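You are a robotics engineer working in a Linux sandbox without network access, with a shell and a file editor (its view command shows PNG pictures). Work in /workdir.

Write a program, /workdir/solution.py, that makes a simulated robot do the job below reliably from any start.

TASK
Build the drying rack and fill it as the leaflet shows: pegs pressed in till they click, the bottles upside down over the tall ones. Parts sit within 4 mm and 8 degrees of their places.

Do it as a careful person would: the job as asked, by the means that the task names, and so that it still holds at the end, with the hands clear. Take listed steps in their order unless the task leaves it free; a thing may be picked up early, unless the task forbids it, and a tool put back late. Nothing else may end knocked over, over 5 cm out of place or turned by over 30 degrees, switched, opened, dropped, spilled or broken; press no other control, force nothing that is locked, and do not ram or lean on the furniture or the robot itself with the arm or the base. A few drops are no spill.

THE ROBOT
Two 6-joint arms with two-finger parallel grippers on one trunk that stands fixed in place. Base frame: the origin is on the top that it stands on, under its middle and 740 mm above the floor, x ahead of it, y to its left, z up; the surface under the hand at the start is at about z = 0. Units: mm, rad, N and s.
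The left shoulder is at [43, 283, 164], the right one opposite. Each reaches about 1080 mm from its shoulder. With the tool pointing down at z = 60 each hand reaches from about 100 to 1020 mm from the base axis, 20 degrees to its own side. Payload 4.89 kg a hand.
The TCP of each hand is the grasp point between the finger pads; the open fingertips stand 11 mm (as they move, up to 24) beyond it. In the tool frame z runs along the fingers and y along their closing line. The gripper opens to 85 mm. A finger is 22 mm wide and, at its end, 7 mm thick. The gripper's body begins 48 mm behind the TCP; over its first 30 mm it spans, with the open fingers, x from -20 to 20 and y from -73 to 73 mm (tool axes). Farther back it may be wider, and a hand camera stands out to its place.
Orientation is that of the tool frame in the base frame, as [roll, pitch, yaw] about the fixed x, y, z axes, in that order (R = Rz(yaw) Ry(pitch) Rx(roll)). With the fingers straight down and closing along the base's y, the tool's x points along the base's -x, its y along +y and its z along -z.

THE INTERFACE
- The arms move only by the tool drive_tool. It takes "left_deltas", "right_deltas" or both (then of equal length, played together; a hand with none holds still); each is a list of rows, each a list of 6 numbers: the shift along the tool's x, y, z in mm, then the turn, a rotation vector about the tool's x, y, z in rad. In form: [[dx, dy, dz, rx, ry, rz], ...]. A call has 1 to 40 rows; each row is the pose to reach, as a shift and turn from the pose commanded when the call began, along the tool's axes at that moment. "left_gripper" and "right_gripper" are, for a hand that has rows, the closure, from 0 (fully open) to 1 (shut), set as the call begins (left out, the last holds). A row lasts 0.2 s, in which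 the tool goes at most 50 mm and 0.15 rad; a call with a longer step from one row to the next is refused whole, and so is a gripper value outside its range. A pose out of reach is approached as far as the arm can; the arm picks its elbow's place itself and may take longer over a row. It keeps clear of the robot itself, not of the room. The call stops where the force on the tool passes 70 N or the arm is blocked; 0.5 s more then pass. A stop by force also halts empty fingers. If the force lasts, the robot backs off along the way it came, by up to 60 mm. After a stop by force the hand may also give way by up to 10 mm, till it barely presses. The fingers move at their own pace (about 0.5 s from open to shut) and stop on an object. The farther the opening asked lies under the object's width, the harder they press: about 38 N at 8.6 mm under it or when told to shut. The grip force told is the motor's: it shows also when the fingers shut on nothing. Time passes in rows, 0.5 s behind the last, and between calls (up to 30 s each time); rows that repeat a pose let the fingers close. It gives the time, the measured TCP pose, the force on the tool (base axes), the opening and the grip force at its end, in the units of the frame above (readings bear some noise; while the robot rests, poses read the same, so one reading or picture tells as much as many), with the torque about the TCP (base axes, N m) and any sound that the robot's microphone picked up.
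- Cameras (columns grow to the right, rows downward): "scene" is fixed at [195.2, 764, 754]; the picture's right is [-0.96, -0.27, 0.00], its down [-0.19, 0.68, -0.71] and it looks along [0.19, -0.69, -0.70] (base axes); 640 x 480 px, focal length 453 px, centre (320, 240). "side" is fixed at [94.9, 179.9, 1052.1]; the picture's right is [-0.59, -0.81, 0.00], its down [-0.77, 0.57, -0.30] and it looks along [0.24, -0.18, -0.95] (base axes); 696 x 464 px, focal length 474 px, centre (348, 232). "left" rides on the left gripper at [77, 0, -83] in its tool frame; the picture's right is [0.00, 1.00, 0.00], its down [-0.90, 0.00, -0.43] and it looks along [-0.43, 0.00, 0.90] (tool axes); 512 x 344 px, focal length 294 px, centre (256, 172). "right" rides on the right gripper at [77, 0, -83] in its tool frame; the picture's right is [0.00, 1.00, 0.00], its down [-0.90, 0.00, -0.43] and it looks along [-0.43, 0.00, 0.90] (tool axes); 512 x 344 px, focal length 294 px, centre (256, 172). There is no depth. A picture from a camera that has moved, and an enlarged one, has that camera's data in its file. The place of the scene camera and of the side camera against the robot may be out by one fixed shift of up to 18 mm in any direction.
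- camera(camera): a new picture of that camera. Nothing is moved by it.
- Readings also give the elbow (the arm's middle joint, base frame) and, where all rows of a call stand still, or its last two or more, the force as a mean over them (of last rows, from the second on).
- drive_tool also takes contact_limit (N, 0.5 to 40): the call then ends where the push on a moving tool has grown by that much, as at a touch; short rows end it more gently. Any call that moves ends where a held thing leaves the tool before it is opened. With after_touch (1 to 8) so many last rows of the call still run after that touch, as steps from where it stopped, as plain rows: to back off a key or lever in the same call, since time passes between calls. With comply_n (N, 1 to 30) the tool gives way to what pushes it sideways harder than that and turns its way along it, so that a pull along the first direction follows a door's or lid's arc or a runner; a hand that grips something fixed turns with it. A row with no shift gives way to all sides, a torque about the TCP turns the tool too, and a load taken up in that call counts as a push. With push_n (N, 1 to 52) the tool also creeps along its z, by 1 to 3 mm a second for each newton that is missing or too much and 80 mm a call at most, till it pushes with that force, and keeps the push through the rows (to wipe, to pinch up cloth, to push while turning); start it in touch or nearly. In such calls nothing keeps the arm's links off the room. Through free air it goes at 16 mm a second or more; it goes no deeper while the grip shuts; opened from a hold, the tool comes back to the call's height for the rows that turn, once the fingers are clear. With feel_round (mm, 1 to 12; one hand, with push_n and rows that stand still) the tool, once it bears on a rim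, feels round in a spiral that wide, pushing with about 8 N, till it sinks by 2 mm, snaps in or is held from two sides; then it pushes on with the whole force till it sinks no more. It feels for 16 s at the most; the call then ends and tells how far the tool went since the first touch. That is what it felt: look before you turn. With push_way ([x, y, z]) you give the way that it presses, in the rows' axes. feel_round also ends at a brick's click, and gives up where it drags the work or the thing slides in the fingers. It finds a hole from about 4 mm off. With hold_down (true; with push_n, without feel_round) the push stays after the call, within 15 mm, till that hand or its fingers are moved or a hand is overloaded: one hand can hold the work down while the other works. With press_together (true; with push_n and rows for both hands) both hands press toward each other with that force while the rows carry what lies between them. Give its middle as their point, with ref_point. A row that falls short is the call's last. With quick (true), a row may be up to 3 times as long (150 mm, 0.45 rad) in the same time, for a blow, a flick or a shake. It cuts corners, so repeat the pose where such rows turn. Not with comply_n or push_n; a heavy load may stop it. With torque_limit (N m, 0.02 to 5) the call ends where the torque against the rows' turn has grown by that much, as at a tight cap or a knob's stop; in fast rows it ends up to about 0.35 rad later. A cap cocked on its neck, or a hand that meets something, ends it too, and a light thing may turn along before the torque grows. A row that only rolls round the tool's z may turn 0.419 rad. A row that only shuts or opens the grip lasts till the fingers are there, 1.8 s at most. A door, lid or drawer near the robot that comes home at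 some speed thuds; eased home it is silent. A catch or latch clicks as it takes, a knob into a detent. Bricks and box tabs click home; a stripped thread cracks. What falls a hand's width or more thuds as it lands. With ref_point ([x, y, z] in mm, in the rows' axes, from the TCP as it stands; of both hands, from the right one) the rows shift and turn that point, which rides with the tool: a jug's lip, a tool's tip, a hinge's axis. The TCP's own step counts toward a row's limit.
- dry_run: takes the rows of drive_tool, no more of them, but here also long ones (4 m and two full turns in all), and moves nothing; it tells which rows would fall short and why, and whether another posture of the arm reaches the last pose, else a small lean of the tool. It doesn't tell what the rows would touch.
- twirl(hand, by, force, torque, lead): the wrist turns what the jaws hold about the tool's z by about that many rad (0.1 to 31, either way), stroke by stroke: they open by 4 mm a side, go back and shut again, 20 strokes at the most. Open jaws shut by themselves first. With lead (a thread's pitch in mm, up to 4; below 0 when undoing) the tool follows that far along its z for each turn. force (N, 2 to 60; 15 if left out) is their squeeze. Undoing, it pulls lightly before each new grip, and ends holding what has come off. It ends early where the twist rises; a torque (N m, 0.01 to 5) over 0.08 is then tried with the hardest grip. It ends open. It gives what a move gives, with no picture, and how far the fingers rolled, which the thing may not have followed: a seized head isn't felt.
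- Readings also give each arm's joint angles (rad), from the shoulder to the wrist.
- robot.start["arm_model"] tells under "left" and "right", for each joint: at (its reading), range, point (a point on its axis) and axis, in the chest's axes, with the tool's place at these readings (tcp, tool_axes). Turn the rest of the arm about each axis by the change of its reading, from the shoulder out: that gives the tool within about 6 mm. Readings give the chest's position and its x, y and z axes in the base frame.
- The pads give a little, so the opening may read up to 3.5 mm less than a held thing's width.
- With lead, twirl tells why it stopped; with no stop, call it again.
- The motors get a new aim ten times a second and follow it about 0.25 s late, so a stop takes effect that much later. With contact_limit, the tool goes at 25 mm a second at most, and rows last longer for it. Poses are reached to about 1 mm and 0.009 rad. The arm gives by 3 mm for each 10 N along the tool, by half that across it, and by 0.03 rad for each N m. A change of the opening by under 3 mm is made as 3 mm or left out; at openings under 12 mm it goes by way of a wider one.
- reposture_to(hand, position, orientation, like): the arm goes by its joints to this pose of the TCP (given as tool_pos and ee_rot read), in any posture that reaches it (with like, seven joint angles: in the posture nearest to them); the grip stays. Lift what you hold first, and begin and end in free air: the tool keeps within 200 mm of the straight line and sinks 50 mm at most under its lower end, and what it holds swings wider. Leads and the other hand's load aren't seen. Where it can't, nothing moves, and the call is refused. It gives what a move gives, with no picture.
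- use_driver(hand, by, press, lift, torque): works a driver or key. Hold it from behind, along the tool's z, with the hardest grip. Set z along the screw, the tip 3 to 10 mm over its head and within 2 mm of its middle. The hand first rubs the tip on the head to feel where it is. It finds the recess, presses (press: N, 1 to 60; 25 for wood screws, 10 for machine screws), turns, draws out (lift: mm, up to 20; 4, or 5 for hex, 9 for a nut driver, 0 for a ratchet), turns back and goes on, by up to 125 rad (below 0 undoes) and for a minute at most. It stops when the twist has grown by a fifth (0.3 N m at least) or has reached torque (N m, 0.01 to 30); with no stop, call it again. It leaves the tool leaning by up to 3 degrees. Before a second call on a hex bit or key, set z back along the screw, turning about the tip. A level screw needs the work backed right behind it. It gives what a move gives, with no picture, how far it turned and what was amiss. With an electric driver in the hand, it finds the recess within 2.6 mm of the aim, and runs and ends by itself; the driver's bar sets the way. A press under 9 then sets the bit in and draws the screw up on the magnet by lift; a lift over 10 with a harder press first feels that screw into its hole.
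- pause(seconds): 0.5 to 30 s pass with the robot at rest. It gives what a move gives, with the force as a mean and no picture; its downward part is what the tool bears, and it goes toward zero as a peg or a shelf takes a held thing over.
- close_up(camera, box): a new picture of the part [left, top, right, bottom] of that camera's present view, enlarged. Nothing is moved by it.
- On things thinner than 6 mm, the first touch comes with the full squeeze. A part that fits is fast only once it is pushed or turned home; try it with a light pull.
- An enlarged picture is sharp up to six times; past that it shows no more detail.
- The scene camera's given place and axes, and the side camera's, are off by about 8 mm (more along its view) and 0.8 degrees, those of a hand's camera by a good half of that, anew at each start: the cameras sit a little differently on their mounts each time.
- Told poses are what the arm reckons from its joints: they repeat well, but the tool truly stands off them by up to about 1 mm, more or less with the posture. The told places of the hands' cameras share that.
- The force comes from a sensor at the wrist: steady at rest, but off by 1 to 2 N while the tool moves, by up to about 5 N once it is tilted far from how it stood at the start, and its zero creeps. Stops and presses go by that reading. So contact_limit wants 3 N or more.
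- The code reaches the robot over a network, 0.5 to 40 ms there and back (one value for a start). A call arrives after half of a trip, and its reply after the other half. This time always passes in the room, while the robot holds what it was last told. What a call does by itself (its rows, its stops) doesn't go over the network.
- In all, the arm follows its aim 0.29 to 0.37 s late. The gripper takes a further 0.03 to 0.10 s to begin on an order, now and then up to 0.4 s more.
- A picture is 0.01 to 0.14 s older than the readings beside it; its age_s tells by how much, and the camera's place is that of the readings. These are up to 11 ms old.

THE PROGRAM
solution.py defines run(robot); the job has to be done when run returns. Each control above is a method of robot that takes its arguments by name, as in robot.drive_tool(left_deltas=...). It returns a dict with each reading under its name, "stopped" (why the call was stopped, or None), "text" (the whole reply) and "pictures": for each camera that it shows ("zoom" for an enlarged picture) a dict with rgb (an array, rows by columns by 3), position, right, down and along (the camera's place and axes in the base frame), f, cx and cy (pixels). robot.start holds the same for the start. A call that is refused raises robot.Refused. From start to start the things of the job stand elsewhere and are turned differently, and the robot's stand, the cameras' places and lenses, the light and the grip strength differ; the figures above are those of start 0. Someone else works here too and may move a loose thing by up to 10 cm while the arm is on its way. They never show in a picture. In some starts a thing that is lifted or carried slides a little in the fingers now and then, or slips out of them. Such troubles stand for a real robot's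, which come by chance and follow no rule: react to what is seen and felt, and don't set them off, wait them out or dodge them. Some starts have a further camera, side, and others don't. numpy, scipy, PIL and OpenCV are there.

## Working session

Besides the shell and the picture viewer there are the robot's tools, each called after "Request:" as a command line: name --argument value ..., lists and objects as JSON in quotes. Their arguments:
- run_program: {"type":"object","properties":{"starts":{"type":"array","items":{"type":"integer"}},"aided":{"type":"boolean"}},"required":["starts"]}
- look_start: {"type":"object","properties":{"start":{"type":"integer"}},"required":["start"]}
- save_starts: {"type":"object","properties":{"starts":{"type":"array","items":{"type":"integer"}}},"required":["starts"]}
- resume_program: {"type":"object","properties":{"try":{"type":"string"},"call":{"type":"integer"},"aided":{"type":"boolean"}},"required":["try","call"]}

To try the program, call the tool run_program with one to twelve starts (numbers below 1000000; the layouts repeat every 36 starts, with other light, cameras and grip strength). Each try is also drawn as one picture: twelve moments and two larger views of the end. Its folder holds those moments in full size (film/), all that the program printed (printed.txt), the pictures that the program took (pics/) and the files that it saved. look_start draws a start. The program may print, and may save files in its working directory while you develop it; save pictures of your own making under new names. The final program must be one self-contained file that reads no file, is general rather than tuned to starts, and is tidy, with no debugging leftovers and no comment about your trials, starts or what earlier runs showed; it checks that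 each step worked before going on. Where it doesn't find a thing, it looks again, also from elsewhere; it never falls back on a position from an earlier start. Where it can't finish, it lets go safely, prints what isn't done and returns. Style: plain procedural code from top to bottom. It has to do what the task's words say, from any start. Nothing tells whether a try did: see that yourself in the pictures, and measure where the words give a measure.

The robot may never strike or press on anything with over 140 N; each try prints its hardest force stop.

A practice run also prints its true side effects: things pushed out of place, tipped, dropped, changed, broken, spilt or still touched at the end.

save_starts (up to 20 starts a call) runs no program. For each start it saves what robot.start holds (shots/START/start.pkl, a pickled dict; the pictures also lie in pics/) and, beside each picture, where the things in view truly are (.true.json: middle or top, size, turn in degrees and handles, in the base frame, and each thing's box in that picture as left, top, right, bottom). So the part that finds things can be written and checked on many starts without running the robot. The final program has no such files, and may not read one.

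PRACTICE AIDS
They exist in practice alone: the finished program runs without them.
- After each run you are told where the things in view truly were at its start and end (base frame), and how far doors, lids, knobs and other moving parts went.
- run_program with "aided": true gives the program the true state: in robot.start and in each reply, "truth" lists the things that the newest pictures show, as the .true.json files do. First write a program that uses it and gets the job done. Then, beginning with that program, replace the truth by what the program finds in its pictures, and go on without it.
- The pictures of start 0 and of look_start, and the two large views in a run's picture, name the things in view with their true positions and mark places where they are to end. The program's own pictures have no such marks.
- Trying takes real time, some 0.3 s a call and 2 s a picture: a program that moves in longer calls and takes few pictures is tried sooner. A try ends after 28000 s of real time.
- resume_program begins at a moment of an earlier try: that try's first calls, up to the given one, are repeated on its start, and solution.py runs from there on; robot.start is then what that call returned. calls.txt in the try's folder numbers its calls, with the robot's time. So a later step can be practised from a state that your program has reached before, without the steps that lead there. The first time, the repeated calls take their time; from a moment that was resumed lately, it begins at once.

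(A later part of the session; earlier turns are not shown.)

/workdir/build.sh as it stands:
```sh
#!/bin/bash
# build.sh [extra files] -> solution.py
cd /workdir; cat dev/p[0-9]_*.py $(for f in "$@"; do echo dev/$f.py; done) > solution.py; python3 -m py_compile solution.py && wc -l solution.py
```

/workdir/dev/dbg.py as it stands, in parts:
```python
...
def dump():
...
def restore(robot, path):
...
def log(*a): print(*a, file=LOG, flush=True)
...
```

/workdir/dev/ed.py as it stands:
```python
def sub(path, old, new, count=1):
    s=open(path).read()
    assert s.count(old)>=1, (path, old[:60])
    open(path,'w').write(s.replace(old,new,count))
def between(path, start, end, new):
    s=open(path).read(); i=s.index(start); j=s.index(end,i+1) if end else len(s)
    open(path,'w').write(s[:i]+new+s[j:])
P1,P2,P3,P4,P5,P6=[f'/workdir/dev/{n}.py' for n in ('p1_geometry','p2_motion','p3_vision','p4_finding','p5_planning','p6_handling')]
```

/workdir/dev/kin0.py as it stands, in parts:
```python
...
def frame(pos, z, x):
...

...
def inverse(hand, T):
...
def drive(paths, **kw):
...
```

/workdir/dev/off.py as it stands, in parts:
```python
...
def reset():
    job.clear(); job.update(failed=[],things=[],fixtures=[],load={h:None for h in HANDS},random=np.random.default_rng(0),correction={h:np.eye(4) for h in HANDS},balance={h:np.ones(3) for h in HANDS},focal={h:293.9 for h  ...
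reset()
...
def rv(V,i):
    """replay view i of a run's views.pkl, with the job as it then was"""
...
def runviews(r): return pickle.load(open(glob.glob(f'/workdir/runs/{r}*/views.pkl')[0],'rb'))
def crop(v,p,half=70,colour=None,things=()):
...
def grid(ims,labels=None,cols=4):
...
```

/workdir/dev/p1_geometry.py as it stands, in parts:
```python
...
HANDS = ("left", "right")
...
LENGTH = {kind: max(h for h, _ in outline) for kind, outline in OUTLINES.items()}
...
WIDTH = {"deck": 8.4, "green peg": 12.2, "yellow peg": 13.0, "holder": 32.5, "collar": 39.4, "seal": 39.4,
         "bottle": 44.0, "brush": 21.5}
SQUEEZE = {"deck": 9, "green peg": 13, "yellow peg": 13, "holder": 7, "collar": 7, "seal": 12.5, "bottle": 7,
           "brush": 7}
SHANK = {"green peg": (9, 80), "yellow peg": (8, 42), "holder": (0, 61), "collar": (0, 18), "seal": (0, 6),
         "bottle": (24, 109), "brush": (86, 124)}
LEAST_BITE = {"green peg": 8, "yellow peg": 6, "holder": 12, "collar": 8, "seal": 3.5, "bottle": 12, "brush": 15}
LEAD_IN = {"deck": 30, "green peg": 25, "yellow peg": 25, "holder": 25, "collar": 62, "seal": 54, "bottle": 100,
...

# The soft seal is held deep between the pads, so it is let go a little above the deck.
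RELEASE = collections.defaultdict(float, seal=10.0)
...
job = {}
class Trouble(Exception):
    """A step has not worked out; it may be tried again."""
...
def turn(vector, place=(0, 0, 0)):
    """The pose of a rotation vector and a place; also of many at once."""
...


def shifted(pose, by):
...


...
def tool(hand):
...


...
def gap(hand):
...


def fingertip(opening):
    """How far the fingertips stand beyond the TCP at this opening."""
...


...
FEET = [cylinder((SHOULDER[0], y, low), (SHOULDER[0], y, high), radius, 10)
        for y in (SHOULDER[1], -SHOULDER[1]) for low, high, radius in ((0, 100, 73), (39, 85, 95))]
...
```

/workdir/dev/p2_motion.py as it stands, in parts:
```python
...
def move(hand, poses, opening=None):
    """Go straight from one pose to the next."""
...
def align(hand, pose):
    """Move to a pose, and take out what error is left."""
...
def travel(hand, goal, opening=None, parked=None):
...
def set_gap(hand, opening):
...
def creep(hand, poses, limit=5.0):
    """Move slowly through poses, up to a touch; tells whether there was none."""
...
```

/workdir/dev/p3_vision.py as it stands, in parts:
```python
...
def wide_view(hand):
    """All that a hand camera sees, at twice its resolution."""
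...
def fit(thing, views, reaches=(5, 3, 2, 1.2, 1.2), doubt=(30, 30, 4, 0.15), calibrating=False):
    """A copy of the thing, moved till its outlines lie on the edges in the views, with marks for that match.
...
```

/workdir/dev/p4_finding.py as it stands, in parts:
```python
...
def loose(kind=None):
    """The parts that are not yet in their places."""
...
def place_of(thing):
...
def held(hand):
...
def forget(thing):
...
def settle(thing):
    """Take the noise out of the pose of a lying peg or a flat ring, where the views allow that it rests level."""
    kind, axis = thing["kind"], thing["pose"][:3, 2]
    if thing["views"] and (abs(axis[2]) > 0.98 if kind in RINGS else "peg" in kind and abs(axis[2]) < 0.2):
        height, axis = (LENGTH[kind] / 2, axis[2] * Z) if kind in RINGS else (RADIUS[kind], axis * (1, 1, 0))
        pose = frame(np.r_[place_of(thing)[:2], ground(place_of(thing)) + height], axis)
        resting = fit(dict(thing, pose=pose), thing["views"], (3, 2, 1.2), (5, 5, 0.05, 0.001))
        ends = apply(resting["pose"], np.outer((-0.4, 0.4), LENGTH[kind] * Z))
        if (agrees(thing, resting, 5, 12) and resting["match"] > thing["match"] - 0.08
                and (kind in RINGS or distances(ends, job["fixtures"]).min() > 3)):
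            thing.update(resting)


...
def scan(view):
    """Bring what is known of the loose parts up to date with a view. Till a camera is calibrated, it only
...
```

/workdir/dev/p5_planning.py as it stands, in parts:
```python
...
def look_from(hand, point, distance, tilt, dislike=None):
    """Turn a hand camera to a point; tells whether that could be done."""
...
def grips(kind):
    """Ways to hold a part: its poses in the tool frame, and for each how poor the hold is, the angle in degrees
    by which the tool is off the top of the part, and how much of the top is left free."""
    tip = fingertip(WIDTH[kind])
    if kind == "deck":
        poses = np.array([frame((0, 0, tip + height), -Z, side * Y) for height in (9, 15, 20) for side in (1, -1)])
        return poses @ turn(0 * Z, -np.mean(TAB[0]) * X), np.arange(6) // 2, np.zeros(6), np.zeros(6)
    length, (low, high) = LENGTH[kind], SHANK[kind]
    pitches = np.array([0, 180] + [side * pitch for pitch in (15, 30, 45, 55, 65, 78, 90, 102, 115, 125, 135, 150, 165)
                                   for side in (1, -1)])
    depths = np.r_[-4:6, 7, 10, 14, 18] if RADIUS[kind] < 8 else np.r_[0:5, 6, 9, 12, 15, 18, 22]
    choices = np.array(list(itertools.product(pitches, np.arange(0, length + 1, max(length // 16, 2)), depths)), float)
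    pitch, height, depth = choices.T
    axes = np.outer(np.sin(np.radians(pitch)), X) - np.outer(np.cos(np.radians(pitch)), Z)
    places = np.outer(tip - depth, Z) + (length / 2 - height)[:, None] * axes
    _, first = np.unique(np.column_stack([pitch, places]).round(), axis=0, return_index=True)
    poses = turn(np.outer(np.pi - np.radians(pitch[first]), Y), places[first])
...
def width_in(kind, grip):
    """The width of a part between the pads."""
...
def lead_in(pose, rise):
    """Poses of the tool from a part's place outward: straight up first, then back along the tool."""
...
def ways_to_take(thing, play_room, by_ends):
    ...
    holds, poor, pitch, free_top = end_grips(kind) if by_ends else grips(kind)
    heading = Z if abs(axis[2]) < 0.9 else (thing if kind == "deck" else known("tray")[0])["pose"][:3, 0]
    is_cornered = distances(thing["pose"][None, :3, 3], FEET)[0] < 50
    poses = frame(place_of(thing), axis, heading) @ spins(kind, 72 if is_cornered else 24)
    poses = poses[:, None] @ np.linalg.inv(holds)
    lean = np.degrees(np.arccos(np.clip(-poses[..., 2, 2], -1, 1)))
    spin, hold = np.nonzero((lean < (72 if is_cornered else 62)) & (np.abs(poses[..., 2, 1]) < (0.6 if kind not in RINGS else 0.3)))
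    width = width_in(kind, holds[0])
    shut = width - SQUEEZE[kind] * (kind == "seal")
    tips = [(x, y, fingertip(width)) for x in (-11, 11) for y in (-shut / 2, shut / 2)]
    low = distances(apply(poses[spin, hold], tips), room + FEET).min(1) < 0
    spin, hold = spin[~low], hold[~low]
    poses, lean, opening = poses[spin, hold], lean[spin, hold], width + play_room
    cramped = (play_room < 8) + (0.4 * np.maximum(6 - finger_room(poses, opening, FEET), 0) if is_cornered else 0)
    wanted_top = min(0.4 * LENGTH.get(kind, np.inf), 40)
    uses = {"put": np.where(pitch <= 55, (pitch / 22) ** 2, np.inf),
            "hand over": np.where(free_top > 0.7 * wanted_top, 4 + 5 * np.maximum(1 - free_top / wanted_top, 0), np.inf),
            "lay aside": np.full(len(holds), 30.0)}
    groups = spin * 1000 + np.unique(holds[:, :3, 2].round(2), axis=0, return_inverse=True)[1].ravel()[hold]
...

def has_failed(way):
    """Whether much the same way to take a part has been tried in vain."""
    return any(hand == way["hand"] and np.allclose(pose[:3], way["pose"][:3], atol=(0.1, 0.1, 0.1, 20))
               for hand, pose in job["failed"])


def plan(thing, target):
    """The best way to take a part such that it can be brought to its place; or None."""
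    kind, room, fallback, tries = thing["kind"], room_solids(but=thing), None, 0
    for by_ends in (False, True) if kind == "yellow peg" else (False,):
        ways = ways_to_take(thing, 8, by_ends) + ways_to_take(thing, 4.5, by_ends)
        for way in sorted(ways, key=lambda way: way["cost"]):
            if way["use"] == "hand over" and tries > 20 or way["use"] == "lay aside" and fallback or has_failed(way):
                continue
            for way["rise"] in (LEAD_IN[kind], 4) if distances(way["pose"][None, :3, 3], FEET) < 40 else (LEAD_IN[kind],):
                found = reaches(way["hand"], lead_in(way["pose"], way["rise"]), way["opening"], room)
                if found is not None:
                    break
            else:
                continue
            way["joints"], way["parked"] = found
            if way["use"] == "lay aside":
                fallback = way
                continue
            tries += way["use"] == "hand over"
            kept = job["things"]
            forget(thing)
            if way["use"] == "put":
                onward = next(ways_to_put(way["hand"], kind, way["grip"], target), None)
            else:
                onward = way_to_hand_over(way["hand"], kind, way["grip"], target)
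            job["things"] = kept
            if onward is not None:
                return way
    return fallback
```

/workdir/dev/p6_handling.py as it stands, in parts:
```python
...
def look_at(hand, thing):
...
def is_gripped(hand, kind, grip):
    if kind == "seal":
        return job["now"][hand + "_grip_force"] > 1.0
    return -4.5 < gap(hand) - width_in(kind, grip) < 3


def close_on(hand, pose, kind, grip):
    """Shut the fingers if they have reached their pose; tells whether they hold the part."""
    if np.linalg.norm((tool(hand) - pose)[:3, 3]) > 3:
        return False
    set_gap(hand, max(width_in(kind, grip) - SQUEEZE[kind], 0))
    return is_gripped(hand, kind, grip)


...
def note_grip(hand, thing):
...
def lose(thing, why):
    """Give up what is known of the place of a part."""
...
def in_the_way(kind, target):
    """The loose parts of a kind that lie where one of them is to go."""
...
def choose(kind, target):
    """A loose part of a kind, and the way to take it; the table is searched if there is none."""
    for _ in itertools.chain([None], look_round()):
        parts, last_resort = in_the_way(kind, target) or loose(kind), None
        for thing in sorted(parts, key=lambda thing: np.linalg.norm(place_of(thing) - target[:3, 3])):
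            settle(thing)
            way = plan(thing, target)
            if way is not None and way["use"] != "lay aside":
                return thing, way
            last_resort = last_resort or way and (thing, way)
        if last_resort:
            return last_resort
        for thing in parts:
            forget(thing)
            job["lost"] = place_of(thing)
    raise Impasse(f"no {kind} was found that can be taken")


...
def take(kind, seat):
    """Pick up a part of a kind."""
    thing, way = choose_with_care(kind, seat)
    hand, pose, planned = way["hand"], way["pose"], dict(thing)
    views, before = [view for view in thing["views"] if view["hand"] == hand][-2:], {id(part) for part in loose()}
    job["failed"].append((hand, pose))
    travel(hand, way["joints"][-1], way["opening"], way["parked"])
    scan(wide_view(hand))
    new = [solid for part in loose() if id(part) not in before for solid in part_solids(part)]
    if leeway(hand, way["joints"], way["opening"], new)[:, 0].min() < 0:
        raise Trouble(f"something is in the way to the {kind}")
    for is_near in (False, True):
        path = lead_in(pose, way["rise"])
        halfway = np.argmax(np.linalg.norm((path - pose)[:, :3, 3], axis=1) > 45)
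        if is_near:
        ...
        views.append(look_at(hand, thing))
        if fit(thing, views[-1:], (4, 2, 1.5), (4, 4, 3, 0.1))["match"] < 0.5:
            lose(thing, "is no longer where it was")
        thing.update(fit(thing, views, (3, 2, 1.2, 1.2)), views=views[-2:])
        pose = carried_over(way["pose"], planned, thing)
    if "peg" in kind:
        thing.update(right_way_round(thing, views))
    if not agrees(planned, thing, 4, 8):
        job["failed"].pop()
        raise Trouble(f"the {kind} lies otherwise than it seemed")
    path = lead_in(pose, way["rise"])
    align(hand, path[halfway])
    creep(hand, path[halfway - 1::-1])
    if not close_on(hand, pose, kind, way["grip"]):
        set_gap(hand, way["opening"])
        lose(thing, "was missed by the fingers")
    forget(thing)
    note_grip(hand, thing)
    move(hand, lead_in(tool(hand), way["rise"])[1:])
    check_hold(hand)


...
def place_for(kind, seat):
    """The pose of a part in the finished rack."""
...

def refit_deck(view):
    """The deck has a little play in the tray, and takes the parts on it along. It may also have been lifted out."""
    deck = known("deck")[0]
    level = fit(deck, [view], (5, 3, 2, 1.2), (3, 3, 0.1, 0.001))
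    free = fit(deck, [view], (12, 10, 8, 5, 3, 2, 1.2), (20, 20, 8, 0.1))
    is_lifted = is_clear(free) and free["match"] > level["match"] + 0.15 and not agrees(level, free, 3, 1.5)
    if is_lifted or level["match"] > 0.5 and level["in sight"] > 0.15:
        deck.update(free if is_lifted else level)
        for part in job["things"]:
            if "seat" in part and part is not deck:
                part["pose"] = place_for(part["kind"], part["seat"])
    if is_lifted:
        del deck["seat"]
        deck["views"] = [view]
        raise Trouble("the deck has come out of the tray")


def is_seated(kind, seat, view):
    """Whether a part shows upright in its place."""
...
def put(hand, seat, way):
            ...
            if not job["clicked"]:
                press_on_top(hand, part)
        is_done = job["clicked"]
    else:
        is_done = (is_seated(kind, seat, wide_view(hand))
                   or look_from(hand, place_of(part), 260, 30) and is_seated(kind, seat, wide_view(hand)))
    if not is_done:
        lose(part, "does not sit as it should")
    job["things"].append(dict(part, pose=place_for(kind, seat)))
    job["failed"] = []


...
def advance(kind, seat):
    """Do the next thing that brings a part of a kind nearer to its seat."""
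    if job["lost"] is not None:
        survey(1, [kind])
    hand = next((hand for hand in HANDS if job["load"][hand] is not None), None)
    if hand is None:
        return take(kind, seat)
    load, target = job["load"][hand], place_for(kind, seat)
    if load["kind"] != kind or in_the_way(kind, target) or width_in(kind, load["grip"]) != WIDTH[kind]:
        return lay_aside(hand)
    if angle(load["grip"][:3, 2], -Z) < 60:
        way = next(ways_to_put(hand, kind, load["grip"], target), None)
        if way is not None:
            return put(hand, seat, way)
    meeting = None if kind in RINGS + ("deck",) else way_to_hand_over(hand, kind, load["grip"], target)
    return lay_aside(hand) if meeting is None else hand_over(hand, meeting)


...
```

```bash
cd /workdir && grep "TRIAL\|^rail" runs/027*/log.txt | sed 's/  */ /g; s/\[ /[/g; s/ \]/]/g; s/TRIAL //'; tail -5 runs/027*/printed.txt
```

```text
rail [319.99 -152.26 17.]
depth 2.3 off 0 ask 27 at [-4.11 0.18 0.] err [0.12 0.18 -0.07] gap 25.5 grip 0.4 F [0.2, -0.5, -0.3] up 3.0 end 3.8 m0.92
depth 5 off 0 ask 27 at [-0.36 0.14 0.] err [0.48 0.02 0.93] gap 27.5 grip 2.8 F [0.6, -0.5, 0.6] up 2.4 end 2.8 m0.91
depth 8 off 0 ask 27 at [-0.66 0.99 0.] err [-0.32 -0.23 0.63] gap 26.0 grip 3.4 F [0.5, 0.0, 2.6] up 3.1 end 2.7 m0.93
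depth 5 off 2.5 ask 27 at [0.36 0.29 0.] err [-0.04 0.07 0.73] gap 27.5 grip 2.5 F [0.0, 0.2, 1.7] up 2.5 end 2.4 m0.92
depth 8 off 2.5 ask 27 at [-0.14 -0.4 0.] err [0.15 -0.34 0.43] gap 27.9 grip 2.0 F [0.7, -0.3, -0.2] up 1.6 end 2.1 m0.93
depth 8 off 0 ask 30 at [-0.17 0.23 0.] err [0.28 -0.17 -0.17] gap 30.4 grip 1.1 F [0.7, -0.3, 0.4] up 1.9 end 1.7 m0.92
depth 5 off 0 ask 30 at [-0.11 0.42 0.] err [0.63 -0.16 0.33] gap 30.8 grip 1.5 F [0.5, -0.7, -0.2] up 2.1 end 1.7 m0.92
depth 2.3 off 2.5 ask 27 at [0.3 0.23 0.] err [0.31 0.13 -0.47] gap 26.0 grip 3.2 F [0.6, -0.5, 0.4] up 3.3 end 2.9 m0.93
depth 1.2 off 0 ask 27 at [-0.45 0.13 0.] err [-0.23 0.03 0.43] gap 27.3 grip 2.2 F [0.5, -0.3, -0.2] up 3.3 end 3.2 m0.93
depth 2.3 off 0 ask 24 at [0.27 0.37 0.] err [-0.35 -0.21 0.83] gap 25.3 grip 3.7 F [0.9, -0.4, 0.2] up 4.2 end 3.8 m0.93
depth 8 off -2.5 ask 27 at [0.39 0.91 0.] err [-0.28 -0.05 0.43] gap 27.5 grip 1.9 F [0.8, -0.5, 0.6] up 2.4 end 2.0 m0.93
depth 8 off 2.5 ask 30 at [0.56 0.28 0.] err [0.76 0.39 -0.17] gap 30.8 grip 1.7 F [0.9, -0.7, 0.6] up 1.4 end 1.4 m0.92
depth 2.3 off 0 ask 27 at [-0.41 0.81 0.] err [0.22 0.75 0.43] gap 27.5 grip 2.0 F [0.6, -0.7, -0.3] up 2.2 end 2.3 m0.92
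depth 5 off 0 ask 27 at [0.25 0.66 0.] err [0.37 0.5 0.03] gap 26.0 grip 2.7 F [0.3, -0.7, -0.5] up 2.8 end 2.7 m0.92
depth 8 off 0 ask 27 at [0.24 0.32 0.] err [-0.02 -0.06 0.63] gap 25.3 grip 3.8 F [0.5, -0.8, 0.3] up 3.8 end 4.0 m0.93
depth 5 off 2.5 ask 27 at [1.04 -0.1 0.] err [0.08 0.06 0.43] gap 27.5 grip 2.4 F [0.2, -0.9, -0.5] up 2.2 end 2.1 m0.93
depth 8 off 2.5 ask 27 at [-0.61 0. 0.] err [0.33 -0.34 0.53] gap 25.5 grip 5.0 F [0.2, -3.9, 1.7] up 0.1 LOST z 141
depth 8 off 0 ask 30 at [-1.57 2.77 0.] err [0.19 0.39 0.43] gap 30.8 grip 1.4 F [0.3, -0.7, -0.7] up 1.4 end 1.6 m0.92
depth 5 off 0 ask 30 at [-0.61 -0.3 0.] err [-0.48 -0.24 -0.17] gap 28.8 grip 1.9 F [0.4, -0.6, -1.0] up 1.5 end 2.0 m0.92
depth 2.3 off 2.5 ask 27 at [-0.45 -0.15 0.] err [0.07 -0.59 0.03] gap 26.8 grip 2.8 F [0.3, -0.5, -0.6] up 2.7 end 2.3 m0.93
depth 1.2 off 0 ask 27 at [0.48 -0.12 0.] err [0.53 -0.12 0.13] gap 27.3 grip 1.8 F [0.4, -0.8, -0.7] up 0.1 LOST z 149
depth 2.3 off 0 ask 24 at [-0.71 -2.38 0.] err [-0.47 -0.06 0.53] gap 22.4 grip 5.5 F [0.4, -0.3, 1.2] up 5.5 end 5.5 m0.92
depth 8 off -2.5 ask 27 at [0.67 0.3 0.] err [-0.05 -0.33 0.53] gap 27.9 grip 1.8 F [0.6, -1.0, 0.3] up 1.8 end 1.4 m0.92
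depth 8 off 2.5 ask 30 at [-0.8 0.25 0.] err [-0.28 0.31 0.33] gap 29.9 grip 1.2 F [0.1, -0.8, 0.4] up 0.9 LOST z 141
```

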